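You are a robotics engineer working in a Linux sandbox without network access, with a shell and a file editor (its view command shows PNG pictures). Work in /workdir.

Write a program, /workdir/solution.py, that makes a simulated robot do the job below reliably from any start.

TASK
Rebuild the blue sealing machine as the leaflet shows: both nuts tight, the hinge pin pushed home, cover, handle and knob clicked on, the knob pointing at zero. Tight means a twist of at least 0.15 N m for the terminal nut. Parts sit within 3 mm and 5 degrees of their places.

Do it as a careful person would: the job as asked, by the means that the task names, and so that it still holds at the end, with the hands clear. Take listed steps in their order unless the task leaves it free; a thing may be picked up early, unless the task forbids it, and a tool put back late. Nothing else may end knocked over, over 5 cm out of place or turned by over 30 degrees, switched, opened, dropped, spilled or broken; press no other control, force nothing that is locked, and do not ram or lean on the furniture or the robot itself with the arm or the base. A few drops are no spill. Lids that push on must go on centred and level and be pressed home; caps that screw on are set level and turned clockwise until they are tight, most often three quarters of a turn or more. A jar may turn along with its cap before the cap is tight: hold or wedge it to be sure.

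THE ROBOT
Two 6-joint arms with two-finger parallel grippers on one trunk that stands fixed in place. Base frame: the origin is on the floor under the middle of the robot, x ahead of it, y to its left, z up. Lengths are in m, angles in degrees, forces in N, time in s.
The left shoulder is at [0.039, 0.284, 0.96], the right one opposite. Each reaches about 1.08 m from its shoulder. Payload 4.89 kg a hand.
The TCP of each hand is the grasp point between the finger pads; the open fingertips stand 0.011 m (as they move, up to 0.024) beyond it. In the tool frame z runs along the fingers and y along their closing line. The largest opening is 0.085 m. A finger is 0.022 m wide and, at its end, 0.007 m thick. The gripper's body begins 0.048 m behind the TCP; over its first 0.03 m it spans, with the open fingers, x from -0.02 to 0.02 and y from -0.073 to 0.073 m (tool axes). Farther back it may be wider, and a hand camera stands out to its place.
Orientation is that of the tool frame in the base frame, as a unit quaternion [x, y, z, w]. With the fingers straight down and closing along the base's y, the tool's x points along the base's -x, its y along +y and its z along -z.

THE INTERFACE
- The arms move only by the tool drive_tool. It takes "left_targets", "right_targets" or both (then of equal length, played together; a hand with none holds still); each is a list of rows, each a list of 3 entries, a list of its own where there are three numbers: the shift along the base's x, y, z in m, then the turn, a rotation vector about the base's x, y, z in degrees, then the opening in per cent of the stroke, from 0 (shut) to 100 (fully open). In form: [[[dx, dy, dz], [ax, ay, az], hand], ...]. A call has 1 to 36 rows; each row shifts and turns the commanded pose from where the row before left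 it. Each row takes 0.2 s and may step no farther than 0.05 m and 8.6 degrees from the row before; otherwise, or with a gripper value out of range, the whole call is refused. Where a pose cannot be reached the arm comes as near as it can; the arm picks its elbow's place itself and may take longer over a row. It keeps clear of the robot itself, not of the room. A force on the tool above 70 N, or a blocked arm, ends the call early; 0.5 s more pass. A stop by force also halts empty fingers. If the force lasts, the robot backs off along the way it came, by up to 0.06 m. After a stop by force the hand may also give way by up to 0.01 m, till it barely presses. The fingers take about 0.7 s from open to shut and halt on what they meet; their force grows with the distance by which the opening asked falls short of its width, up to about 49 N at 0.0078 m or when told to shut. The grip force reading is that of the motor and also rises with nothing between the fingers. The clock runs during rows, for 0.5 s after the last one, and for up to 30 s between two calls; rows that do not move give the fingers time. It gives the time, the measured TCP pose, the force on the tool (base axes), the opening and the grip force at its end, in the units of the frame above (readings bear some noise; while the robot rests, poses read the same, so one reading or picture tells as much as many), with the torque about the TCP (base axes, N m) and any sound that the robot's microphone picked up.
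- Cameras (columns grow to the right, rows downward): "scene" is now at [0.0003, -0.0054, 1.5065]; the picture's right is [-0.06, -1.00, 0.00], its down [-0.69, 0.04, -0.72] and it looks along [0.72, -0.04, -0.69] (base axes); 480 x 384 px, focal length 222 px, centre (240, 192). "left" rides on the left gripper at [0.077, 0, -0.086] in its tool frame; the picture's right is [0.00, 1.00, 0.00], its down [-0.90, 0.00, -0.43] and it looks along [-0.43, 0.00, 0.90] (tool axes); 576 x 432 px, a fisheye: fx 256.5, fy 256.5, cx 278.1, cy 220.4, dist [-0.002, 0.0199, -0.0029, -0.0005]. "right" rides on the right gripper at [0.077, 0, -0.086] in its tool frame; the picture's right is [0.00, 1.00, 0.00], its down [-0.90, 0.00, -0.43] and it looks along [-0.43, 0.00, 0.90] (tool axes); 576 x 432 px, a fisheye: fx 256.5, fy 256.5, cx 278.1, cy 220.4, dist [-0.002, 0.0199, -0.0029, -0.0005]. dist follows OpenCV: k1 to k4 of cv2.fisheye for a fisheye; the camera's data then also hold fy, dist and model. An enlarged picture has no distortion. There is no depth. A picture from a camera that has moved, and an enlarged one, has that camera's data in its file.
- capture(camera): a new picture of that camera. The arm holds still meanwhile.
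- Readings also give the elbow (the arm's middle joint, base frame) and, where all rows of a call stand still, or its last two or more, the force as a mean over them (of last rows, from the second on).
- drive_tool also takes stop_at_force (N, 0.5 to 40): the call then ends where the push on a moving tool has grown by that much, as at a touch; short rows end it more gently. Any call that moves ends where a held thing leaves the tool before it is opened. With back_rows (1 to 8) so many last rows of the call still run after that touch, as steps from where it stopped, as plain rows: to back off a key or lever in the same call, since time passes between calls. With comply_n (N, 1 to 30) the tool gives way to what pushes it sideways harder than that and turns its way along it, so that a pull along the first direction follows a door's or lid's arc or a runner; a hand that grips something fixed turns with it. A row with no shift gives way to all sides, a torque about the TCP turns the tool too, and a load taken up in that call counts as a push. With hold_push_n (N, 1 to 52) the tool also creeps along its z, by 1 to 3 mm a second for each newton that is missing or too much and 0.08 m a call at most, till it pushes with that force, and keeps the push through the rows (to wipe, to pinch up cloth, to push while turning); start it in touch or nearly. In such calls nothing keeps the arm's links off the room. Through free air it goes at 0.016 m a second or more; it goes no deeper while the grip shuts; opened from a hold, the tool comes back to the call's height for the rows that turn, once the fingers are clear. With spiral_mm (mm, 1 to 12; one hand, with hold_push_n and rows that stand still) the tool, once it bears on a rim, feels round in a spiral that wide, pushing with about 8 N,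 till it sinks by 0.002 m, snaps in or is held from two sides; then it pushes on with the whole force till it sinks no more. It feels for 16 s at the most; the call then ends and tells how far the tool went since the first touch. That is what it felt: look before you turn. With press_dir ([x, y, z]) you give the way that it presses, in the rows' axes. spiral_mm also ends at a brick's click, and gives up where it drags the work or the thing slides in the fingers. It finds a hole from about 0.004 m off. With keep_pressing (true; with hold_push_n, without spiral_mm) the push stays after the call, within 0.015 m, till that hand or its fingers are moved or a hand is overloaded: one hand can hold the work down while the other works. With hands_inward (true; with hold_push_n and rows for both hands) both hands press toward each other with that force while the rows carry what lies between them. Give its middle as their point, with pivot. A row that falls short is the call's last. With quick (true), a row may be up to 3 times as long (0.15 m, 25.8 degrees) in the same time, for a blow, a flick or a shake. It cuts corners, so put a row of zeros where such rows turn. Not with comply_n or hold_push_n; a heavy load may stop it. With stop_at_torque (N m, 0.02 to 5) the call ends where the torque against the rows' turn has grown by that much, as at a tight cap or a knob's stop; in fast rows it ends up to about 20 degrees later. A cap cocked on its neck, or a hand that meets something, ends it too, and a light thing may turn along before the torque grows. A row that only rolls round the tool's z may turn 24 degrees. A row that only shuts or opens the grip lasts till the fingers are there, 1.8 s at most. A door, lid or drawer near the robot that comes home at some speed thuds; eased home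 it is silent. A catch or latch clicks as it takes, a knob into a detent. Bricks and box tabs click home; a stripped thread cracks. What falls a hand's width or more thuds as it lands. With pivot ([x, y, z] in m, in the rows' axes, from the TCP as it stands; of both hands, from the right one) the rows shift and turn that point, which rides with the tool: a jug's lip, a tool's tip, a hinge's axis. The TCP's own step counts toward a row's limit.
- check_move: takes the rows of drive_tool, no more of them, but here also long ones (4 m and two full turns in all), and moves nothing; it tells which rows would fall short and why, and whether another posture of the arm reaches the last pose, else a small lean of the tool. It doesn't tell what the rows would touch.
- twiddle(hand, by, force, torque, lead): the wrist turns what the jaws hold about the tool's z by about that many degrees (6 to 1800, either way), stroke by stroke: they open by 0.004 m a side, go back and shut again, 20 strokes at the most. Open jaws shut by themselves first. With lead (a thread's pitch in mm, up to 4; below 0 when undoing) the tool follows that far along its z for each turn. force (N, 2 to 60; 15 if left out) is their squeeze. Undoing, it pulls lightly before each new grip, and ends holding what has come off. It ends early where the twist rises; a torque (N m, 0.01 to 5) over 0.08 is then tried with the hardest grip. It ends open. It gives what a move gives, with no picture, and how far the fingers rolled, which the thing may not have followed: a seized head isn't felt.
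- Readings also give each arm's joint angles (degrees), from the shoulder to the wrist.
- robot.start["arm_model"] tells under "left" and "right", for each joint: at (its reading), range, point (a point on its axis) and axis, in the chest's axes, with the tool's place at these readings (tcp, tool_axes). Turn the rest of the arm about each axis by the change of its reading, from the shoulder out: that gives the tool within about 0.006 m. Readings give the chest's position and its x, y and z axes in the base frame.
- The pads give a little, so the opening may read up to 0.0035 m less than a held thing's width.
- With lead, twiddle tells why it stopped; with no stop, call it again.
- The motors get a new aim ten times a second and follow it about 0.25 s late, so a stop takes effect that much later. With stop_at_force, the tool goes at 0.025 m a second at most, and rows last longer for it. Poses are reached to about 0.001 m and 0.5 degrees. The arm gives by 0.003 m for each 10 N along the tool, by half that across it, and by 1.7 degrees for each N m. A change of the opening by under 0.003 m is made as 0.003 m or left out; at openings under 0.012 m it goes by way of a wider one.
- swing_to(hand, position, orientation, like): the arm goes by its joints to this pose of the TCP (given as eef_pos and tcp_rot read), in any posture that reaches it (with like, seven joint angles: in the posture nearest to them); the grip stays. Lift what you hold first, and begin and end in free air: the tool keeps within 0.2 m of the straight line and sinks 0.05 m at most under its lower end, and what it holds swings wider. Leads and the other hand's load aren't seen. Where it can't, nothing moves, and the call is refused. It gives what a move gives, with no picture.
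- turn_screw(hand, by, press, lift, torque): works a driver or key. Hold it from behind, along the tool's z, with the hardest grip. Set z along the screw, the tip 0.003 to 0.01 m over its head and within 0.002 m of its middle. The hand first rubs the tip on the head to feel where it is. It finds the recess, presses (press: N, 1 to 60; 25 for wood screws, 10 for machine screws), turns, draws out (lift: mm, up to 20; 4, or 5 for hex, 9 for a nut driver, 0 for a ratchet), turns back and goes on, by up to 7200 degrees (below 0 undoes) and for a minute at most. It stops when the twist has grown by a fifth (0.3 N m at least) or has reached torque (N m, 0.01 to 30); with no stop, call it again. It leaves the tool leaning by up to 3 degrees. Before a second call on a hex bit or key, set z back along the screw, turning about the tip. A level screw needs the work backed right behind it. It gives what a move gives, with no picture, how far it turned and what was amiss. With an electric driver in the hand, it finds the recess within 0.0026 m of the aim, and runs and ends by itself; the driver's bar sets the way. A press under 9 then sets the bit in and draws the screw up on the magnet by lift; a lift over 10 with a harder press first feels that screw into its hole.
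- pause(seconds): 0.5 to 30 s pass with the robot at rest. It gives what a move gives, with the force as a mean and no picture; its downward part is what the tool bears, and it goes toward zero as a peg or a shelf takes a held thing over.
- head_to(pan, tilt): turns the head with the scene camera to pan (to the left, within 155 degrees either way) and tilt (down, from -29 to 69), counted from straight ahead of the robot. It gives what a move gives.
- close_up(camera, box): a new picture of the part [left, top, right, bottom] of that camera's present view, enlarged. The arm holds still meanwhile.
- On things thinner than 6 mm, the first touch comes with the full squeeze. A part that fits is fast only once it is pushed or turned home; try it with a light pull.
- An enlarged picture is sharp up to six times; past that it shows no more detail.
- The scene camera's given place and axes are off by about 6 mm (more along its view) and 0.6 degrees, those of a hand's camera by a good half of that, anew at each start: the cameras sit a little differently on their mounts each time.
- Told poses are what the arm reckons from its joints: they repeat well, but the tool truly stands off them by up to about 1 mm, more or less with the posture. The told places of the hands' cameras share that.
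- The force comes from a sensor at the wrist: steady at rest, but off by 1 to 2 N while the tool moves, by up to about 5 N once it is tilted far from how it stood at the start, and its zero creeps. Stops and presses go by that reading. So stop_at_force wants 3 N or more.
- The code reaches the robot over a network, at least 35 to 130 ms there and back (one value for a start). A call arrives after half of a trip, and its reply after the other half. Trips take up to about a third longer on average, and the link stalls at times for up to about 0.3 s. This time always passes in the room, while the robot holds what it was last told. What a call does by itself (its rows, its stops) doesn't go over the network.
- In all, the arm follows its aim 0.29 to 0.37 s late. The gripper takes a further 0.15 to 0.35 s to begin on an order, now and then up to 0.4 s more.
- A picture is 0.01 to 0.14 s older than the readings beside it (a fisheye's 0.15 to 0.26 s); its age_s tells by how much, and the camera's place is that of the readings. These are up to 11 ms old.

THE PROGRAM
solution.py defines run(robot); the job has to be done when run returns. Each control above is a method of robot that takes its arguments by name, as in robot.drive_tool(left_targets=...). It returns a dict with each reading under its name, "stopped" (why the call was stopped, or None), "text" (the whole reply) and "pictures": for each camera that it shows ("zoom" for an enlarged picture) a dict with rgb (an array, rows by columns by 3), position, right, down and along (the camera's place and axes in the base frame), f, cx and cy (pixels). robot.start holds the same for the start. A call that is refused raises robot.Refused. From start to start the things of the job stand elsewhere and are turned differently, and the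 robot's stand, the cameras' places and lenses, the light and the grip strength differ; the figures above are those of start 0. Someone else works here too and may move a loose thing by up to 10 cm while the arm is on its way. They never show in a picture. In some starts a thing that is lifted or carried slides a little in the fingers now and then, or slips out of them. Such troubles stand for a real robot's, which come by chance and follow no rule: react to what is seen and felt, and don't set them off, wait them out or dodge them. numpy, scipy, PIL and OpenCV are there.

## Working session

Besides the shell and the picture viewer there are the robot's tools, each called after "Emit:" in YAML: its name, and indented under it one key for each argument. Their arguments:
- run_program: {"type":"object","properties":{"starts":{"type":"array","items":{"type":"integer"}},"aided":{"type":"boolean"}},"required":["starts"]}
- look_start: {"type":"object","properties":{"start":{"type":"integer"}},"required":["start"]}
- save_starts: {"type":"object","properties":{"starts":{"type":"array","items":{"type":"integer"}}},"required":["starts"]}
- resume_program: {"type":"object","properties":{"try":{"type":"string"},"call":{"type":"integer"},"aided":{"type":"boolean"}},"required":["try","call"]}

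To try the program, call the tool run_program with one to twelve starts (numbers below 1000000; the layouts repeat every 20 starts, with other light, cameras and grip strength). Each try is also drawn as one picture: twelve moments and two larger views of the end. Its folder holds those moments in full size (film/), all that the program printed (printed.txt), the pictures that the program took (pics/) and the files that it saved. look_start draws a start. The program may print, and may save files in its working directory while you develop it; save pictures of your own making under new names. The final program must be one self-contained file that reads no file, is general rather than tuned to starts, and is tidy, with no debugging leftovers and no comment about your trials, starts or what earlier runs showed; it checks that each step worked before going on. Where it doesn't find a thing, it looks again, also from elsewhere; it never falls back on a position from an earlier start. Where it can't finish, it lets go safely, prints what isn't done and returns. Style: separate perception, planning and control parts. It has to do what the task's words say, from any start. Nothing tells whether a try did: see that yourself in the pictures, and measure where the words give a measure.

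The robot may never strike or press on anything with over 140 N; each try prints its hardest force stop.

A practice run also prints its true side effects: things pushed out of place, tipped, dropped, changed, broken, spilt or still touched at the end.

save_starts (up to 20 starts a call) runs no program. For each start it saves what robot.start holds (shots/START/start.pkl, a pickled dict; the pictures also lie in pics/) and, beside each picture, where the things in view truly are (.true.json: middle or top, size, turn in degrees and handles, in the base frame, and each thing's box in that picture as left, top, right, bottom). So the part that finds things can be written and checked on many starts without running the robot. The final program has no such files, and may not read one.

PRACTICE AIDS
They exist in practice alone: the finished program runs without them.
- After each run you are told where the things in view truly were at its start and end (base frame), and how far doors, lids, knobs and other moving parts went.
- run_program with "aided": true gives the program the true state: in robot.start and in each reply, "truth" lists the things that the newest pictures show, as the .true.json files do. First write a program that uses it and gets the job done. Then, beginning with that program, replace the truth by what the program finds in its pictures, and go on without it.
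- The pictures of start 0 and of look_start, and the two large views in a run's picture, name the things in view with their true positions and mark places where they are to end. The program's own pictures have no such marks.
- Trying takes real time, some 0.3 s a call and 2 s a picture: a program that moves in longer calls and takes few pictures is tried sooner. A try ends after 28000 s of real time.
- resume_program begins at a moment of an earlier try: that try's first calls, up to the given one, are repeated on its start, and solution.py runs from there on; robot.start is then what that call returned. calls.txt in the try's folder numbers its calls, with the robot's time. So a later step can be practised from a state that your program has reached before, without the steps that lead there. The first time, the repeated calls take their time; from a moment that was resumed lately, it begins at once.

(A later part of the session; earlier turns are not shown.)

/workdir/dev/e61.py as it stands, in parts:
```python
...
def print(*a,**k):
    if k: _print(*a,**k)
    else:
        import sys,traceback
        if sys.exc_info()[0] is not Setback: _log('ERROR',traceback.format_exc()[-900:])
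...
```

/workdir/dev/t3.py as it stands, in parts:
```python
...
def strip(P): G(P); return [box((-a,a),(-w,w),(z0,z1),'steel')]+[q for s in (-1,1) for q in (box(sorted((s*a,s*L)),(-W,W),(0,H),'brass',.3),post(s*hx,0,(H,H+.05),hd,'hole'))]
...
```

Emit:
run_program:
  starts: [69,80,81,82,83,84,85,86,87,88,89,92]

```text
start 69: the program ran to its end; ended at 1082 s after 658 calls; force stops 0; side effects: none; picture: runs/050_start69/film.png
truly, at the start (base frame, m): sealing machine body middle [0.799, -0.035, 0.781], turned -44.0 degrees; insulating bar middle [0.491, 0.089, 0.736], turned -28.0 degrees; heating strip middle [0.689, -0.069, 0.748], turned -49.0 degrees; pressing arm middle [0.836, -0.25, 0.751], turned -46.0 degrees; hinge pin middle [0.944, -0.15, 0.755], turned -52.0 degrees; terminal nut middle [0.711, 0.161, 0.736], turned -40.0 degrees; terminal nut middle [0.67, 0.191, 0.736], turned 158.0 degrees; strip cover middle [0.55, 0.168, 0.738], turned -47.0 degrees; arm handle middle [0.73, 0.278, 0.737], turned 175.0 degrees; timer knob middle [1.002, -0.215, 0.738], turned 174.0 degrees; strip rest middle [0.689, -0.069, 0.738], turned -49.0 degrees
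truly, at the end (base frame, m): sealing machine body middle [0.799, -0.034, 0.781], turned -43.0 degrees; heating strip middle [0.79, -0.004, 0.793], turned 137.0 degrees; pressing arm middle [0.809, -0.022, 0.816], turned -43.0 degrees; hinge pin middle [0.885, -0.102, 0.822], turned -43.0 degrees; terminal nut middle [0.729, 0.052, 0.802], turned -101.0 degrees; strip cover middle [0.79, -0.004, 0.787], turned 137.0 degrees; arm handle middle [0.746, 0.037, 0.838], turned 137.0 degrees; timer knob middle [0.755, -0.037, 0.787], turned -44.0 degrees

start 80: the program ran to its end; ended at 1000 s after 624 calls; force stops 0; side effects: none; picture: runs/050_start80/film.png
truly, at the start (base frame, m): sealing machine body middle [0.792, -0.039, 0.781], turned -85.0 degrees; insulating bar middle [0.679, 0.139, 0.736], turned -93.0 degrees; heating strip middle [0.66, -0.048, 0.748], turned -93.0 degrees; pressing arm middle [0.7, -0.304, 0.751], turned -88.0 degrees; hinge pin middle [0.777, -0.258, 0.755], turned -110.0 degrees; terminal nut middle [0.802, 0.304, 0.736], turned -9.0 degrees; terminal nut middle [0.795, 0.145, 0.736], turned 72.0 degrees; strip cover middle [0.715, 0.279, 0.738], turned -115.0 degrees; arm handle middle [0.886, 0.225, 0.737], turned 77.0 degrees; timer knob middle [0.914, -0.32, 0.738], turned -123.0 degrees; pin rest middle [0.777, -0.258, 0.743], turned -110.0 degrees; year block middle [0.735, -0.487, 0.753], turned -89.0 degrees; day block middle [0.79, -0.486, 0.753], turned -89.0 degrees; month block middle [0.736, -0.542, 0.753], turned -89.0 degrees; strip rest middle [0.66, -0.048, 0.738], turned -93.0 degrees; month block middle [0.791, -0.541, 0.753], turned -89.0 degrees
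truly, at the end (base frame, m): sealing machine body middle [0.791, -0.039, 0.781], turned -85.0 degrees; insulating bar middle [0.805, -0.011, 0.785], turned 95.0 degrees; heating strip middle [0.805, -0.01, 0.793], turned 94.0 degrees; pressing arm middle [0.808, -0.036, 0.816], turned -86.0 degrees; hinge pin middle [0.81, -0.147, 0.822], turned -86.0 degrees; terminal nut middle [0.798, 0.072, 0.802], turned -84.0 degrees; strip cover middle [0.805, -0.011, 0.787], turned 95.0 degrees; arm handle middle [0.801, 0.049, 0.838], turned -85.0 degrees; timer knob middle [0.758, -0.011, 0.787], turned -85.0 degrees

start 81: the program ran to its end; ended at 957 s after 594 calls; force stops 0; side effects: none; picture: runs/050_start81/film.png
truly, at the start (base frame, m): sealing machine body middle [0.793, -0.069, 0.781], turned -94.0 degrees; insulating bar middle [0.614, 0.182, 0.736], turned -96.0 degrees; heating strip middle [0.676, 0.0, 0.748], turned -94.0 degrees; pressing arm middle [0.681, -0.349, 0.751], turned 115.0 degrees; hinge pin middle [0.819, -0.278, 0.755], turned -93.0 degrees; terminal nut middle [0.786, 0.238, 0.736], turned -85.0 degrees; terminal nut middle [0.832, 0.133, 0.736], turned 68.0 degrees; strip cover middle [0.675, 0.167, 0.738], turned -70.0 degrees; arm handle middle [0.983, 0.229, 0.737], turned 174.0 degrees; timer knob middle [0.824, -0.339, 0.738], turned 103.0 degrees; strip rest middle [0.676, 0.0, 0.738], turned -94.0 degrees; pin rest middle [0.819, -0.278, 0.743], turned -93.0 degrees
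truly, at the end (base frame, m): sealing machine body middle [0.793, -0.069, 0.781], turned -93.0 degrees; heating strip middle [0.81, -0.043, 0.793], turned -93.0 degrees; pressing arm middle [0.809, -0.069, 0.816], turned -93.0 degrees; hinge pin middle [0.797, -0.179, 0.822], turned -94.0 degrees; terminal nut middle [0.815, 0.04, 0.802], turned -47.0 degrees; strip cover middle [0.811, -0.043, 0.787], turned 87.0 degrees; arm handle middle [0.814, 0.017, 0.838], turned 87.0 degrees; timer knob middle [0.764, -0.037, 0.787], turned -93.0 degrees

start 82: the program ran to its end; ended at 1004 s after 577 calls; force stops 0; side effects: none; picture: runs/050_start82/film.png
truly, at the start (base frame, m): sealing machine body middle [0.795, -0.117, 0.781], turned -91.0 degrees; insulating bar middle [0.655, 0.092, 0.736], turned -116.0 degrees; heating strip middle [0.688, -0.095, 0.748], turned -97.0 degrees; pressing arm middle [0.655, -0.339, 0.751], turned -101.0 degrees; hinge pin middle [0.8, -0.345, 0.755], turned -110.0 degrees; terminal nut middle [0.898, 0.16, 0.736], turned 100.0 degrees; terminal nut middle [0.837, 0.083, 0.736], turned -177.0 degrees; strip cover middle [0.748, 0.147, 0.738], turned 98.0 degrees; arm handle middle [0.969, 0.226, 0.737], turned -146.0 degrees; timer knob middle [0.79, -0.442, 0.738], turned -148.0 degrees; strip rest middle [0.688, -0.095, 0.738], turned -97.0 degrees
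truly, at the end (base frame, m): sealing machine body middle [0.795, -0.116, 0.781], turned -90.0 degrees; heating strip middle [0.811, -0.089, 0.793], turned 90.0 degrees; pressing arm middle [0.811, -0.116, 0.816], turned -90.0 degrees; hinge pin middle [0.805, -0.227, 0.822], turned -90.0 degrees; terminal nut middle [0.81, -0.006, 0.802], turned 101.0 degrees; strip cover middle [0.811, -0.089, 0.787], turned -90.0 degrees; arm handle middle [0.811, -0.03, 0.838], turned 90.0 degrees; timer knob middle [0.763, -0.087, 0.787], turned -90.0 degrees

start 83: the program ran to its end; ended at 989 s after 611 calls; force stops 0; side effects: none; picture: runs/050_start83/film.png
truly, at the start (base frame, m): sealing machine body middle [0.795, -0.077, 0.781], turned -88.0 degrees; insulating bar middle [0.643, 0.21, 0.736], turned -113.0 degrees; heating strip middle [0.673, -0.081, 0.748], turned -101.0 degrees; pressing arm middle [0.689, -0.314, 0.751], turned -90.0 degrees; hinge pin middle [0.786, -0.264, 0.755], turned -78.0 degrees; terminal nut middle [0.79, 0.264, 0.736], turned -177.0 degrees; terminal nut middle [0.657, 0.104, 0.736], turned -166.0 degrees; strip cover middle [0.748, 0.255, 0.738], turned -86.0 degrees; arm handle middle [0.859, 0.259, 0.737], turned -52.0 degrees; timer knob middle [0.795, -0.363, 0.738], turned 150.0 degrees; year block middle [0.733, -0.501, 0.753], turned -88.0 degrees; pin rest middle [0.786, -0.265, 0.743], turned -78.0 degrees; day block middle [0.788, -0.499, 0.753], turned -88.0 degrees; month block middle [0.735, -0.556, 0.753], turned -88.0 degrees; strip rest middle [0.673, -0.081, 0.738], turned -101.0 degrees; month block middle [0.79, -0.554, 0.753], turned -88.0 degrees
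truly, at the end (base frame, m): sealing machine body middle [0.795, -0.077, 0.781], turned -87.0 degrees; heating strip middle [0.81, -0.05, 0.793], turned 93.0 degrees; pressing arm middle [0.811, -0.076, 0.816], turned -87.0 degrees; hinge pin middle [0.81, -0.187, 0.822], turned -88.0 degrees; terminal nut middle [0.806, 0.034, 0.802], turned 88.0 degrees; strip cover middle [0.81, -0.049, 0.787], turned 93.0 degrees; arm handle middle [0.807, 0.01, 0.838], turned -87.0 degrees; timer knob middle [0.763, -0.049, 0.787], turned -87.0 degrees

start 84: the program ran to its end; ended at 1018 s after 631 calls; force stops 0; side effects: none; picture: runs/050_start84/film.png
truly, at the start (base frame, m): sealing machine body middle [0.771, -0.118, 0.781], turned -93.0 degrees; insulating bar middle [0.636, 0.211, 0.736], turned 87.0 degrees; heating strip middle [0.646, 0.033, 0.748], turned -97.0 degrees; pressing arm middle [0.645, -0.296, 0.751], turned -88.0 degrees; hinge pin middle [0.754, -0.322, 0.755], turned -89.0 degrees; terminal nut middle [0.868, 0.179, 0.736], turned -97.0 degrees; terminal nut middle [0.786, 0.122, 0.736], turned -111.0 degrees; strip cover middle [0.726, 0.207, 0.738], turned -114.0 degrees; arm handle middle [0.955, 0.151, 0.737], turned -104.0 degrees; timer knob middle [0.796, -0.413, 0.738], turned 5.0 degrees; pin rest middle [0.754, -0.323, 0.743], turned -89.0 degrees; strip rest middle [0.646, 0.033, 0.738], turned -97.0 degrees; year block middle [0.646, -0.537, 0.753], turned -95.0 degrees; day block middle [0.701, -0.542, 0.753], turned -95.0 degrees; month block middle [0.641, -0.592, 0.753], turned -95.0 degrees; month block middle [0.696, -0.597, 0.753], turned -95.0 degrees
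truly, at the end (base frame, m): sealing machine body middle [0.771, -0.118, 0.781], turned -92.0 degrees; heating strip middle [0.788, -0.091, 0.793], turned 88.0 degrees; pressing arm middle [0.787, -0.117, 0.816], turned -92.0 degrees; hinge pin middle [0.777, -0.228, 0.822], turned -92.0 degrees; terminal nut middle [0.792, -0.008, 0.802], turned -149.0 degrees; strip cover middle [0.788, -0.091, 0.787], turned 88.0 degrees; arm handle middle [0.79, -0.031, 0.838], turned -92.0 degrees; timer knob middle [0.742, -0.087, 0.787], turned -92.0 degrees

start 85: the program ran to its end; ended at 929 s after 591 calls; force stops 0; side effects: none; picture: runs/050_start85/film.png
truly, at the start (base frame, m): sealing machine body middle [0.812, -0.002, 0.781], turned 84.0 degrees; insulating bar middle [0.645, -0.019, 0.736], turned -106.0 degrees; heating strip middle [0.712, 0.001, 0.748], turned -97.0 degrees; pressing arm middle [0.686, -0.235, 0.751], turned -90.0 degrees; hinge pin middle [0.792, -0.25, 0.755], turned -125.0 degrees; terminal nut middle [0.869, 0.301, 0.736], turned 38.0 degrees; terminal nut middle [0.927, 0.179, 0.736], turned 85.0 degrees; strip cover middle [0.806, 0.246, 0.738], turned -86.0 degrees; arm handle middle [0.947, 0.247, 0.737], turned -106.0 degrees; timer knob middle [0.825, -0.388, 0.738], turned 168.0 degrees; year block middle [0.702, -0.479, 0.753], turned -96.0 degrees; pin rest middle [0.791, -0.251, 0.743], turned -125.0 degrees; day block middle [0.757, -0.485, 0.753], turned -96.0 degrees; month block middle [0.696, -0.534, 0.753], turned -96.0 degrees; month block middle [0.751, -0.54, 0.753], turned -96.0 degrees; type board middle [0.723, -0.537, 0.734], turned -96.0 degrees
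truly, at the end (base frame, m): sealing machine body middle [0.809, -0.002, 0.781], turned 84.0 degrees; insulating bar middle [0.791, -0.027, 0.785], turned -96.0 degrees; heating strip middle [0.791, -0.027, 0.793], turned -96.0 degrees; pressing arm middle [0.794, -0.001, 0.816], turned 84.0 degrees; hinge pin middle [0.811, 0.108, 0.822], turned 83.0 degrees; terminal nut middle [0.799, 0.055, 0.802], turned 110.0 degrees; terminal nut middle [0.782, -0.11, 0.802], turned 56.0 degrees; strip cover middle [0.79, -0.027, 0.787], turned -96.0 degrees; arm handle middle [0.785, -0.087, 0.838], turned -96.0 degrees; timer knob middle [0.837, -0.035, 0.787], turned 84.0 degrees

start 86: the program ran to its end; ended at 895 s after 572 calls; force stops 0; side effects: none; picture: runs/050_start86/film.png
truly, at the start (base frame, m): sealing machine body middle [0.675, -0.067, 0.781], turned -44.0 degrees; insulating bar middle [0.337, 0.018, 0.736], turned -42.0 degrees; heating strip middle [0.551, -0.109, 0.748], turned -39.0 degrees; pressing arm middle [0.706, -0.288, 0.751], turned 144.0 degrees; hinge pin middle [0.799, -0.232, 0.755], turned -61.0 degrees; terminal nut middle [0.502, 0.186, 0.736], turned 25.0 degrees; terminal nut middle [0.493, 0.082, 0.736], turned 180.0 degrees; strip cover middle [0.412, 0.044, 0.738], turned -71.0 degrees; arm handle middle [0.56, 0.242, 0.737], turned 90.0 degrees; pin rest middle [0.799, -0.233, 0.743], turned -61.0 degrees; leaflet middle [0.791, 0.097, 0.863], turned -40.0 degrees; year block middle [0.965, -0.393, 0.753], turned -40.0 degrees; day block middle [1.0, -0.351, 0.753], turned -40.0 degrees; month block middle [1.007, -0.429, 0.753], turned -40.0 degrees; strip rest middle [0.551, -0.109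, 0.738], turned -39.0 degrees; month block middle [1.042, -0.387, 0.753], turned -40.0 degrees
truly, at the end (base frame, m): sealing machine body middle [0.675, -0.067, 0.781], turned -44.0 degrees; heating strip middle [0.667, -0.036, 0.793], turned -44.0 degrees; pressing arm middle [0.685, -0.054, 0.816], turned -44.0 degrees; terminal nut middle [0.607, 0.021, 0.802], turned -13.0 degrees; strip cover middle [0.667, -0.036, 0.787], turned 136.0 degrees; arm handle middle [0.623, 0.006, 0.838], turned -44.0 degrees; timer knob middle [0.632, -0.068, 0.787], turned -43.0 degrees

start 87: the program ran to its end; ended at 1185 s after 721 calls; force stops 0; side effects: none; picture: runs/050_start87/film.png
truly, at the start (base frame, m): sealing machine body middle [0.774, 0.154, 0.781], turned -85.0 degrees; insulating bar middle [0.699, 0.381, 0.736], turned -64.0 degrees; heating strip middle [0.648, 0.194, 0.748], turned -98.0 degrees; pressing arm middle [0.697, -0.121, 0.751], turned -76.0 degrees; hinge pin middle [0.786, -0.022, 0.755], turned -84.0 degrees; terminal nut middle [0.776, 0.395, 0.736], turned -101.0 degrees; terminal nut middle [0.794, 0.353, 0.736], turned 117.0 degrees; strip cover middle [0.713, 0.482, 0.738], turned 3.0 degrees; arm handle middle [0.866, 0.442, 0.737], turned 129.0 degrees; timer knob middle [1.011, -0.106, 0.738], turned -176.0 degrees; strip rest middle [0.648, 0.194, 0.738], turned -98.0 degrees; pin rest middle [0.786, -0.023, 0.743], turned -84.0 degrees
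truly, at the end (base frame, m): sealing machine body middle [0.774, 0.154, 0.781], turned -84.0 degrees; heating strip middle [0.788, 0.183, 0.793], turned -84.0 degrees; pressing arm middle [0.79, 0.157, 0.816], turned -84.0 degrees; hinge pin middle [0.795, 0.046, 0.822], turned -85.0 degrees; terminal nut middle [0.796, 0.1, 0.802], turned 158.0 degrees; terminal nut middle [0.779, 0.265, 0.802], turned 27.0 degrees; strip cover middle [0.788, 0.183, 0.787], turned -84.0 degrees; arm handle middle [0.782, 0.243, 0.838], turned 96.0 degrees; timer knob middle [0.741, 0.181, 0.787], turned -84.0 degrees
strip: the left arm was stopped (stopped in row 10 (left hand): the held thing left the tool; the commanded pose is now the measured one)

start 88: the program ran to its end; ended at 971 s after 614 calls; force stops 0; side effects: none; picture: runs/050_start88/film.png
truly, at the start (base frame, m): sealing machine body middle [0.744, -0.02, 0.781], turned -38.0 degrees; insulating bar middle [0.523, -0.043, 0.736], turned -39.0 degrees; heating strip middle [0.671, -0.121, 0.748], turned -42.0 degrees; pressing arm middle [0.883, -0.274, 0.751], turned -44.0 degrees; hinge pin middle [0.896, -0.169, 0.755], turned -12.0 degrees; terminal nut middle [0.597, 0.164, 0.736], turned -50.0 degrees; terminal nut middle [0.571, 0.074, 0.736], turned -43.0 degrees; strip cover middle [0.53, 0.015, 0.738], turned -48.0 degrees; arm handle middle [0.608, 0.259, 0.737], turned 64.0 degrees; timer knob middle [0.957, -0.244, 0.738], turned -2.0 degrees; leaflet middle [0.881, 0.105, 0.863], turned -40.0 degrees; strip rest middle [0.671, -0.121, 0.738], turned -42.0 degrees
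truly, at the end (base frame, m): sealing machine body middle [0.742, -0.018, 0.781], turned -37.0 degrees; heating strip middle [0.731, 0.011, 0.793], turned -37.0 degrees; pressing arm middle [0.751, -0.004, 0.816], turned -37.0 degrees; hinge pin middle [0.835, -0.076, 0.822], turned -37.0 degrees; terminal nut middle [0.664, 0.062, 0.802], turned -105.0 degrees; strip cover middle [0.73, 0.011, 0.787], turned -37.0 degrees; arm handle middle [0.682, 0.048, 0.838], turned -37.0 degrees; timer knob middle [0.7, -0.024, 0.787], turned -36.0 degrees

start 89: the program ran to its end; ended at 977 s after 604 calls; force stops 0; side effects: none; picture: runs/050_start89/film.png
truly, at the start (base frame, m): sealing machine body middle [0.799, -0.035, 0.781], turned -44.0 degrees; insulating bar middle [0.491, 0.088, 0.736], turned -28.0 degrees; heating strip middle [0.689, -0.069, 0.748], turned -49.0 degrees; pressing arm middle [0.835, -0.251, 0.751], turned -46.0 degrees; hinge pin middle [0.944, -0.151, 0.755], turned -52.0 degrees; terminal nut middle [0.711, 0.161, 0.736], turned -40.0 degrees; terminal nut middle [0.67, 0.191, 0.736], turned 158.0 degrees; strip cover middle [0.551, 0.167, 0.738], turned -47.0 degrees; arm handle middle [0.73, 0.278, 0.737], turned 175.0 degrees; timer knob middle [1.002, -0.216, 0.738], turned 173.0 degrees; strip rest middle [0.689, -0.069, 0.738], turned -49.0 degrees
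truly, at the end (base frame, m): sealing machine body middle [0.798, -0.035, 0.781], turned -43.0 degrees; heating strip middle [0.79, -0.005, 0.793], turned 136.0 degrees; pressing arm middle [0.809, -0.022, 0.816], turned -43.0 degrees; hinge pin middle [0.885, -0.103, 0.822], turned -44.0 degrees; terminal nut middle [0.729, 0.052, 0.802], turned 89.0 degrees; strip cover middle [0.79, -0.005, 0.787], turned 137.0 degrees; arm handle middle [0.746, 0.037, 0.838], turned 136.0 degrees; timer knob middle [0.755, -0.037, 0.787], turned -44.0 degrees

start 92: the program ran to its end; ended at 938 s after 577 calls; force stops 0; side effects: none; picture: runs/050_start92/film.png
truly, at the start (base frame, m): sealing machine body middle [0.778, -0.141, 0.781], turned 88.0 degrees; insulating bar middle [0.619, -0.01, 0.736], turned 90.0 degrees; heating strip middle [0.674, -0.083, 0.748], turned -89.0 degrees; pressing arm middle [0.662, -0.351, 0.751], turned -88.0 degrees; hinge pin middle [0.838, -0.353, 0.755], turned -89.0 degrees; terminal nut middle [0.803, 0.066, 0.736], turned -92.0 degrees; terminal nut middle [0.8, 0.14, 0.736], turned 78.0 degrees; strip cover middle [0.701, 0.088, 0.738], turned 167.0 degrees; arm handle middle [0.767, 0.208, 0.737], turned 118.0 degrees; timer knob middle [0.858, -0.415, 0.738], turned 4.0 degrees; strip rest middle [0.674, -0.083, 0.738], turned -89.0 degrees; pin rest middle [0.838, -0.353, 0.743], turned -89.0 degrees; year block middle [0.731, -0.566, 0.753], turned -88.0 degrees
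truly, at the end (base frame, m): sealing machine body middle [0.776, -0.14, 0.781], turned 88.0 degrees; pressing arm middle [0.759, -0.141, 0.816], turned 88.0 degrees; strip cover middle [0.759, -0.167, 0.787], turned 88.0 degrees; arm handle middle [0.757, -0.227, 0.838], turned 88.0 degrees; timer knob middle [0.806, -0.171, 0.787], turned 89.0 degrees
```

```bash
cd /workdir; cp -r src src_050; cat > snd <<'EOF'
#!/bin/bash
for d in /workdir/runs/$1_start*; do echo -n "${d##*start}: "; awk '/=====/{printf " |%s", substr($4,1,2)} /heard: (s|p|t|c)/{sub(/.*heard:/,""); printf "%s", $0} /ALIAS/{printf " [ALIAS %s %s]",$(NF-3),$(NF-1)} /SETBACK/{printf " [SB]"} /STAGE/{printf " [ST]"} / find /&&n{printf " [f]"} /=====/{n=1}' $d/log.txt; echo; done
EOF
chmod +x snd; ./snd 050; ./ck '050*'
```

```text
69:  |kn snap |ba |st |fi |se |co snap |ar |pi |ha pop snap snap
80:  |kn snap |ba |st |fi |se |co snap |ar |pi |ha pop snap snap
81:  |kn snap |ba |st |fi |se |co snap |ar [f] [ALIAS 25 180] |pi |ha pop snap snap
82:  |kn snap |ba |st |fi |se |co snap |ar |pi |ha snap
83:  |kn snap |ba |st |fi |se |co snap |ar |pi |ha snap, pop snap
84:  |kn snap |ba |st |fi |se |co snap |ar |pi |ha pop snap, snap
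85:  |kn snap |ba |st |fi |se |co snap |ar |pi |ha pop snap snap
86:  |kn [f] snap |ba |st |fi |se |co snap |ar |pi |ha pop, snap snap
87:  |kn snap |ba |st [SB] [ST] |fi |se [f] |co snap |ar |pi |ha snap
88:  |kn snap |ba |st |fi |se |co snap |ar |pi |ha pop snap snap
89:  |kn snap |ba |st |fi |se |co snap |ar |pi |ha snap
92:  |kn snap |ba |st |fi |se |co snap |ar |pi |ha snap
69: nut 6.0t 0.27 nut 6.0t 0.29 pin -0.4(0.93) Fmed 6 max 11 snaps kch aligns 111111211
80: nut 6.0t 0.30 nut 6.0t 0.22 pin -0.3(0.86) Fmed 4 max 10 snaps kch aligns 111111111
81: nut 6.0t 0.25 nut 6.0t 0.32 pin -0.3(0.89) Fmed 4 max 10 snaps kch aligns 111111111
82: nut 6.0t 0.28 nut 6.3t 0.29 pin -0.2(0.90) Fmed 6 max 11 snaps kch aligns 111111111
83: nut 6.0t 0.28 nut 6.0t 0.26 pin -0.1(0.86) Fmed 8 max 11 snaps kch aligns 211111111
84: nut 6.3t 0.28 nut 6.0t 0.28 pin -0.3(0.91) Fmed 7 max 11 snaps kch aligns 111111211
85: nut 6.0t 0.27 nut 6.0t 0.30 pin 0.3(0.81) Fmed 7 max 10 snaps kch aligns 111111111
86: nut 6.0t 0.25 nut 6.0t 0.25 pin -0.2(0.91) Fmed 3 max 9 snaps kch aligns 111111111
87: nut 6.0t 0.29 nut 6.0t 0.29 pin -0.1(0.90) Fmed 4 max 11 snaps kch aligns 111111111
88: nut 6.0t 0.28 nut 6.0t 0.27 pin -0.6(0.92) Fmed 4 max 11 snaps kch aligns 111111111
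89: nut 6.3t 0.31 nut 6.3t 0.33 pin -0.3(0.94) Fmed 5 max 11 snaps kch aligns 111111111
92: nut 6.3t 0.30 nut 6.0t 0.26 pin 0.6(0.86) Fmed 6 max 10 snaps kch aligns 111111111
```

View /workdir/runs/050_start92/film.png

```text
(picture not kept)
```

```bash
cd /workdir && ./build.sh && cat > dev/lint.py <<'EOF'
import ast,re,collections
s=open('/workdir/solution.py').read(); t=ast.parse(s)
used=collections.Counter()
for n in ast.walk(t):
    if isinstance(n,ast.Name) and isinstance(n.ctx,ast.Load): used[n.id]+=1
    if isinstance(n,ast.Attribute) and isinstance(n.ctx,ast.Load): used[n.attr]+=1
for n in ast.walk(t):
    if isinstance(n,(ast.FunctionDef,ast.ClassDef)) and not used[n.name] and not n.name.startswith('__'): print('unused def',n.name,n.lineno)
    if isinstance(n,ast.Name) and isinstance(n.ctx,ast.Store) and not used[n.id] and n.id!='_': print('unused name',n.id,n.lineno)
    if isinstance(n,ast.Attribute) and isinstance(n.ctx,ast.Store) and not used[n.attr]: print('unused attr',n.attr,n.lineno)
    if isinstance(n,ast.FunctionDef):
        loads={x.id for x in ast.walk(n) if isinstance(x,ast.Name) and isinstance(x.ctx,ast.Load)}
        st={x.id for x in ast.walk(n) if isinstance(x,ast.Name) and isinstance(x.ctx,ast.Store)}|{a.arg for a in n.args.args}
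        u=st-loads-{'_','self','cls'}
        if u: print('unused local',n.name,u)
        if n.end_lineno-n.lineno>32: print('long',n.name,n.end_lineno-n.lineno)
for i,l in enumerate(s.split('\n'),1):
    if len(l)>120: print(i,len(l),l.strip()[:400])
print(len(s.split('\n')))
EOF
python3 dev/lint.py; head -12 solution.py; cat build.sh
```

```text
387 127 return [box((-2, 2), span(0, gap / 2 / MM, gap / 2 / MM + 6, s), span(fingertip(gap) / MM, -4, 0), "black") for s in SIDES]
583 121 return inside if self.lens is None else inside & (((pixels - self.centre) ** 2).sum(-1) < 1.15 * self.focal ** 2)
794 127 alongs, aside = tints[..., 1:] @ unit([PAINTS[name][1:] for name in VIVID]).T, tints[..., 1:] @ unit((hue[1], -hue[0]))
807 121 tints = tints_of(sample(cv2.GaussianBlur(view.rgb, (0, 0), 1.2), pixels)) - np.median([*greys] + [GREY] * 50, axis=0)
890 126 squares, glare = (cv2.matchTemplate(values, taken, cv2.TM_CCORR) for values in ((padded ** 2).sum(2), padded[..., 0]))
1016 124 """Where pictures from one place hint at a lost part: a few places on the table or the deck, the likeliest first."""
1029 121 if merit > 0.6 and self.inland(at[:3, 3]) > -0.12 and all(apart(at, place)[0] > 30 * MM for place in places):
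1160 122 fit = max((locate(sights, at @ alias @ inverse(lie), belief, (10, 10, 0), (0, 0, 4 * (not part.round)), grain=1.5)
1329 121 gaps[near] = np.minimum(gaps[near], solid.distance(centres[near]) - np.broadcast_to(radii, near.shape)[near])
1377 122 middle = corners_of(part.solids).mean(0) + np.maximum(11.7 * MM - np.array([height, length]) / 2, 0) @ [up, ahead]
1440 123 room = np.min([clearance(centres, radii, world.lying(but)) / (4 * MM), clearance(centres, radii, afar) / (12 * MM),
1454 127 return hold.cost + np.max([self.costs(hold.hand, at, hold.open_gap, part.name, care, True) for at in stations], axis=0)
1457 122 """The cost of coming near things that are not modelled: clutter, and whatever stands in line with the leaflet."""
1511 124 """The best move for a loose part, toward its seat or only aside; or None. Holds like the shunned ones come last."""
1534 132 options.append(((own + taking + fitting)[best], Transfer(holds[best], part.alike[first[best]], part.alike[last[best]])))
1552 121 """Yield the attitudes nearer to upright that a quarter turn of the hand can give a part, each with its holds."""
1554 121 if part.wrongness(after) == part.wrongness(before) - 1 or (abs(before[2, 1]) > 0.5 and after is not UPRIGHT):
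1566 125 taking, leaving = self.landings(part, hold, source @ turns, care), self.landings(part, hold, stages) + onward
1601 131 costs = np.max([self.costs(hold.hand, tools @ shift(z=-back), hold.open_gap, care=2.0) for back in (0, STAND_OFF)], axis=0)
1614 125 yield stigma(hold) + taking + leaving.min(), Transfer(hold, pose(), pose(), stages[leaving.argmin()], rough=True)
1622 126 yield 20 + stigma(hold) + taking + min(leaving), Transfer(hold, pose(), part.alike[np.argmin(leaving)], stage)
1700 122 tools = np.array([moved(top, back * unit((arm.base - at[:3, 3]) * (X + Y))) for back in np.arange(0, 0.12, 0.01)])
1765 127 return [nudge(np.r_[start[:3, 3] + share * line + 4 * share * (1 - share) * bow, tilts[0] + share * (tilts[1] - tilts[0])])
1893 121 step = min(np.clip(2 * GIVE * (force - push), MM, 2 * MM), left) * way + np.clip(0.8 * GIVE * aside, -MM, MM)
2102 123 """Pictures from the head of all the table round the machine, with the middle and the radius of what they cover."""
2108 123 """Find a part that has been pushed aside: in the pictures at hand, or from the head. Tells whether that worked."""
2307 121 flat = self.plan.stage is not None and self.part.extent @ np.abs(self.part.attitude(self.origin)[2, :3]) < 5 * MM
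2330 124 self.arms.travel(self.hold.hand, at @ inverse(self.held), None, placed(self.part.solids, self.held), self.part.name)
2419 127 return not self.rig.touch(hand, moved(self.rig.tool(hand), (self.remaining() - self.part.depth * MM - HOVER) * way), 8)
2581 122 return np.linalg.norm(error[:2, 3]) < 6 * MM and abs(error[2, 2]) > 0.98 and apply(error, 6 * MM * Z)[2] < 14 * MM
2705 121 """Through the arm this bears on the cover's end, and may spring it. A press over the cover's middle shuts it."""
2746
import copy
import itertools
from dataclasses import dataclass, field, replace

import cv2
import numpy as np
from scipy.spatial import cKDTree
from scipy.spatial.transform import Rotation

MM = 0.001
HANDS = ("left", "right")
X, Y, Z = np.eye(3)
#!/bin/bash
cd /workdir; cat src/*.py "$@" > solution.py
```

```bash
cd /workdir && sed -n 1,94p src/f_eyes.py; sed -n 1,165p src/e_find.py
```

```text
# ======================================================================
# Perception: the cameras
# ======================================================================

class Eyes:
    """Takes pictures, and knows how the cameras truly sit on their mounts."""

    def __init__(self, rig):
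        self.rig = rig
        self.lenses = {name: View(picture) for name, picture in rig.reading["pictures"].items()}
        self.corrections = {name: pose() for name in self.lenses}
        self.mounts = {hand: inverse(rig.tool(hand)) @ self.lenses[hand].told for hand in HANDS}

    def pixels(self, name, points):
        """Where points lie in a camera's present view."""
        lens = self.lenses[name]
        told = self.rig.tool(name) @ self.mounts[name] if name in HANDS else lens.told
        return project(told @ self.corrections[name], lens.focal, lens.centre, lens.lens, points)

    def view(self, name, picture):
        blinds = placed(gripper_blinds(self.rig.gap(name)), self.rig.tool(name)) if name in HANDS else []
        return View(picture, self.corrections[name], blinds)

    def wide(self, name):
        """A whole picture of a camera."""
        picture = self.rig.call("capture", camera=name)["pictures"][name]
        self.lenses[name] = View(picture)
        return self.view(name, picture)

    def enlarged(self, name, low, high):
        """An enlarged picture of the view between two pixels, as far as the view goes."""
        size = self.lenses[name].size
        low, high = np.clip(low, 0, size), np.clip(high, 0, size)
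        half = np.maximum((high - low) / 2, size[1] / 12)
        middle = np.clip((low + high) / 2, half, size - half)
        corners = [int(round(value)) for value in np.r_[middle - half, middle + half]]
        return self.view(name, self.rig.call("close_up", camera=name, box=corners)["pictures"]["zoom"])

    def close(self, name, points):
        """An enlarged picture that takes in the points."""
        pixels = self.pixels(name, points)
        return self.enlarged(name, pixels.min(0), pixels.max(0))

    def tiles(self, centre, radius):
        """Enlarged pictures from the head that cover the table round a point."""
        pixels = self.pixels("scene", [centre + apply(turn(Z, yaw), radius * X) for yaw in ALL_ROUND])
        low, high = (np.clip(corner, 0, self.lenses["scene"].size) for corner in (pixels.min(0), pixels.max(0)))
        step = (high - low) / (3, 2)
        return [self.enlarged("scene", low + step * (tile - 0.04), low + step * (tile + 1.04))
                for tile in grid(range(3), range(2))]

    def finger_sight(self, hand):
        """A picture of a hand's own pads, and their gap."""
        gap = self.rig.gap(hand)
        return self.close(hand, apply(self.rig.tool(hand), corners_of(finger_pads(gap), 12 * MM))), gap

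    def calibrate(self, hand, shots):
        """Find from pictures of the pads where the hand's camera sits. Tells whether that worked."""
        tool = self.rig.tool(hand)

        def sights(at):
            return [(view.behind(placed(finger_links(gap), at)), finger_pads(gap)) for view, gap in shots]

        rough = locate(sights(tool), tool, spread(5, 0.6), (11, 11, 11), grain=1.2, keep=5)
        fit = fit_shape(sights(rough.at), rough.at, spread(5, 0.6), (0.8, 0.4, 0.3), tool)
        if fit.support > 0.72:
            self.correct(hand, shots[-1][0], fit.at, tool)
        return fit.support > 0.72

    def correct(self, name, view, seen, known):
        """Move a camera on its mount, so that a thing which it saw at one pose lies at the known one."""
        self.corrections[name] = inverse(view.told) @ known @ inverse(seen) @ view.camera


# ======================================================================
# Perception: close measurements with a hand's camera
# ======================================================================

TRUSTED, SURE, CLEARLY = 0.5, 0.65, 0.08


def sights_of(views, solids, others=()):
    return [(view.behind(view.blinds + list(others)), solids) for view in views]


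class Gauge:
    """Measures things that are roughly known already, and keeps the world up to date."""

    def __init__(self, eyes, world):
        self.eyes, self.world = eyes, world

    def views(self, hand, points=()):
        """The whole picture of a hand that has come to rest, and an enlarged one round each point."""
        self.eyes.rig.rest()
# ======================================================================
# Perception: the search for things on the table
# ======================================================================

# Each paint against the bare table: the logarithms of lightness, of red to green and of blue to green.
PAINTS = {
    "blue": (-0.3, -0.48, 0.47), "white": (0.3, 0, 0), "cream": (0.25, 0.04, -0.09), "tan": (-0.38, 0.29, -0.39),
    "black": (-1.05, 0, 0), "red": (-0.45, 1.1, -0.15), "brass": (-0.35, 0.23, -0.95), "steel": (-0.1, 0, 0),
    "hole": (-0.8, 0, 0),
}
VIVID = ("blue", "tan", "red", "brass")
GREY = (4.8, 0.0, -0.05)
CHART_HEIGHT = 10 * MM
ON_TABLE = spread((15, 15, 2), (0.2, 0.2, 10))


def cells_round(centre, radius, cell):
    steps = np.arange(-round(radius / cell), round(radius / cell) + 1) * cell
    return centre + np.stack(np.meshgrid(steps, steps, [0.0], indexing="ij"), -1)[:, :, 0]


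def tints_of(rgb):
    red, green, blue = np.moveaxis(np.log(rgb + 8.0), -1, 0)
    return np.stack([(red + green + blue) / 3, red - green, blue - green], -1)


def resembles(tints, paint):
    """Which tints may be those of a paint, in light or in shade."""
    lightness, *hue = PAINTS[paint]
    if paint in VIVID:
        alongs, aside = tints[..., 1:] @ unit([PAINTS[name][1:] for name in VIVID]).T, tints[..., 1:] @ unit((hue[1], -hue[0]))
        along = alongs.max(-1)
        return (alongs.argmax(-1) == VIVID.index(paint)) & (along > 0.25) & (np.abs(aside) < 0.1 + 0.2 * along)
    low, high = (-0.3, 9) if lightness > 0 else (-9, -0.35) if lightness < -0.5 else (-9, 9)
    return (np.linalg.norm(tints[..., 1:] - hue, axis=-1) < 0.15) & (low < tints[..., 0]) & (tints[..., 0] < high)


def likeness(view, solids, at):
    """The share of a shape's picture that is in sight, shows its paints and differs from what lies round it."""
    corners, whole = corners_of(solids, 5 * MM), tints_of(view.rgb[::8, ::8]).reshape(-1, 3)
    points = apply(at, grid(*(np.arange(low, high, 3 * MM) for low, high in zip(corners[0], corners[-1]))))
    rays, pixels = unit(points - view.eye), view.project(points)
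    greys = whole[(whole[:, 0] > GREY[0] - 0.5) & (np.linalg.norm((whole - GREY)[:, 1:], axis=1) < 0.17)]
    tints = tints_of(sample(cv2.GaussianBlur(view.rgb, (0, 0), 1.2), pixels)) - np.median([*greys] + [GREY] * 50, axis=0)
    depth, index, _ = cast(placed(solids, at), view.eye, rays)
    in_sight = view.shows(pixels) & (cast(view.blinds, view.eye, rays)[0] > depth - 2 * MM)
    painted = np.any([(index == number) & resembles(tints, solid.paint) for number, solid in enumerate(solids)], axis=0)
    distinct = np.linalg.norm(tints - np.median(tints[index < 0], axis=0), axis=1) > 0.12
    return (in_sight & painted & distinct)[index >= 0].mean()


def telling(tints):
    """Tints scaled by how much they tell: light shade tells nothing, and what is brighter than the table much."""
    lightness = 2.2 * np.maximum(tints[..., :1], 0) + 1.2 * np.minimum(tints[..., :1] + 0.25, 0)
    return np.concatenate([lightness, 1.6 * tints[..., 1:]], -1).astype(np.float32)


def bare_table(tints, seen, cell):
    """The table's own tint at each cell: one hue all over, and a lightness that varies slowly."""
    hue = np.zeros(2)
    for width in (0.25, 0.12, 0.06):
        plain = seen & (np.linalg.norm(tints[..., 1:] - hue, axis=-1) < width)
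        hue = np.median(tints[plain][:, 1:], axis=0) if plain.any() else hue
    lightness, counted = tints[..., 0], plain
    for width in (0.4, 0.3, 0.5):
        total, share = (cv2.GaussianBlur((values * counted).astype(np.float32), (0, 0), 0.035 / cell)
                        for values in (lightness, 1.0))
        local = np.where(share > 1e-3, total / np.maximum(share, 1e-3), lightness)
        counted = plain & (np.abs(lightness - local) < width)
    filled = np.clip(40 * np.where(counted, lightness, local), 0, 255).round().astype(np.uint8)
    local = cv2.medianBlur(filled, 2 * int(0.035 / cell) + 1) / 40
    return np.dstack([local, np.broadcast_to(hue, local.shape + (2,))])


class Chart:
    """Pictures from one place, laid flat over the table, in tints that are nought where it is bare or hidden."""

    def __init__(self, views, centre, radius, cell=3.5 * MM):
        self.views, self.centre, self.cell, self.eye = views, centre, cell, views[0].eye
        self.cells = cells_round(centre + CHART_HEIGHT * Z, radius, cell)
        light = np.zeros(self.cells.shape, np.float32)
        self.seen = np.zeros(light.shape[:2], bool)
        for view in views:
            pixels = view.project(self.cells)
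            inside = view.shows(pixels)
            blur = max(0.3 * cell / view.pixel_size(centre), 0.5)
            light[inside] = sample(cv2.GaussianBlur(view.rgb, (0, 0), blur), pixels)[inside]
            self.seen |= inside
        self.seen &= ~self.covered(views[0].blinds, 1, 0)
        self.colours = tints_of(light) - bare_table(tints_of(light), self.seen, cell)
        self.tints = telling(self.colours) * self.seen[..., None]

    def covered(self, solids, widening=3, beyond=1.0):
        """In which cells the solids show, if they stand no farther than this beyond them."""
        sight = self.cells[::2, ::2] + self.cell / 2 * (X + Y) - self.eye
        depth = cast(solids, self.eye, unit(sight.reshape(-1, 3)))[0].reshape(sight.shape[:2])
        hit = depth < np.linalg.norm(sight, axis=-1) + beyond
        hit = np.kron(hit, np.ones((2, 2), np.uint8))[:len(self.cells), :len(self.cells)]
        return cv2.dilate(hit, np.ones((widening, widening))) > 0

    def unexplained(self, sought, known):
        """The tints that may be those of the sought solids, but not where known ones of such a paint show."""
        kept = [resembles(self.colours, paint)
                & ~self.covered([solid for solid in known if resembles(np.array(PAINTS[solid.paint]), paint)])
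                for paint in {solid.paint for solid in sought if solid.half.min() > 0.5 * MM}]
        return self.tints * np.any(kept, axis=0)[..., None]

    def stamp(self, solids, at, middle):
        """How a shape would look in the cells round a middle, and the cells that it and a rim of table take."""
        shape = placed([solid for solid in solids if np.median(solid.half) > self.cell / 2], at)
        corners = corners_of(shape) - self.eye
        shadow = self.eye + corners * (middle[2] - self.eye[2]) / corners[:, 2:]
        cells = cells_round(middle, min(np.abs(shadow - middle).max(), 0.3) + 4 * self.cell, self.cell)
        _, index, faces = cast(shape, self.eye, unit(cells.reshape(-1, 3) - self.eye))
        tints = np.array([PAINTS[solid.paint] for solid in shape] + [(0, 0, 0)], np.float32)[index]
        tints[:, 0] -= np.where(index >= 0, 0.5 * (1 - np.abs(faces[:, 2])), 0)
        taken = cv2.dilate((index >= 0).reshape(cells.shape[:2]).astype(np.float32), np.ones((7, 7)))
        return telling(cv2.GaussianBlur(tints.reshape(cells.shape), (0, 0), 0.6)), taken

    def shares(self, tints, solids, at):
        """For each cell, the share of a shape's tints that is found when it is shifted from its own cell to there."""
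        stamp, taken = self.stamp(solids, at, self.cells[self.cell_of(at)])
        padded = cv2.copyMakeBorder(tints, *[len(stamp) // 2] * 4, cv2.BORDER_CONSTANT)
        if stamp[..., 0].sum() > 0:
            padded[..., 0] = np.maximum(padded[..., 0], 0)
        stamp[..., 0] -= taken * stamp[..., 0].sum() / taken.sum()
        squares, glare = (cv2.matchTemplate(values, taken, cv2.TM_CCORR) for values in ((padded ** 2).sum(2), padded[..., 0]))
        found, sought = squares - glare ** 2 / taken.sum(), (stamp ** 2).sum()
        common = cv2.matchTemplate(padded, stamp, cv2.TM_CCORR)
        gain = np.clip(common / sought, 1, 2)
        return 1 - (found - 2 * gain * common + gain ** 2 * sought) / np.maximum(gain ** 2 * sought, 0.7 * found)

    def cell_of(self, at):
        index = np.round((at[:2, 3] - self.cells[0, 0, :2]) / self.cell).astype(int)
        return tuple(np.clip(index, 0, len(self.cells) - 1))

    def likely_places(self, tints, solids, yaws, count):
        """The poses at which a shape explains the tints best."""
        shares = np.array([self.shares(tints, solids, pose(self.centre) @ turn(Z, yaw)) for yaw in yaws])
        best, places = shares.max(0), []
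        while len(places) < count and best.max() > 0.1:
            row, column = np.unravel_index(best.argmax(), best.shape)
            cell = self.cells[row, column]
            places.append(pose(cell - CHART_HEIGHT * Z) @ turn(Z, yaws[shares[:, row, column].argmax()]))
            near = apply(inverse(places[-1]), self.cells)[..., :2]
            best[(np.abs(near) < np.abs(corners_of(solids)[:, :2]).max(0) + 8 * MM).all(-1)] = -np.inf
        return places

    def finds(self, tints, solids, period, count):
        """Yield places where a shape may stand, each as its merit, the support of its edges and its pose.

        period is the turn after which the shape looks the same again.
        """
        size = np.abs(corners_of(solids)[:, :2]).max()
        small = size < 15 * MM
        step = 40 if small else np.degrees(2.5 * self.cell / size)
        shifts, grain = (3.5 * self.cell / MM,) * 2 + (0,), 0.6 * self.cell / MM
        for at in self.likely_places(tints, solids, [0] if small else np.arange(0, period, step), count):
            corners = apply(at, corners_of(solids))
            sights = [(view, solids) for view in self.views if view.shows(view.project(corners)).any()]
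            if sights:
                fit = max((locate(sights, at @ turn(Z, yaw), ON_TABLE, shifts, (0, 0, 0.7 * step), grain)
                           for yaw in range(0, period, step if small else 180)), key=lambda fit: fit.support)
                yield fit.support + self.shares(tints, solids, fit.at)[self.cell_of(fit.at)], fit.support, level(fit.at)
```

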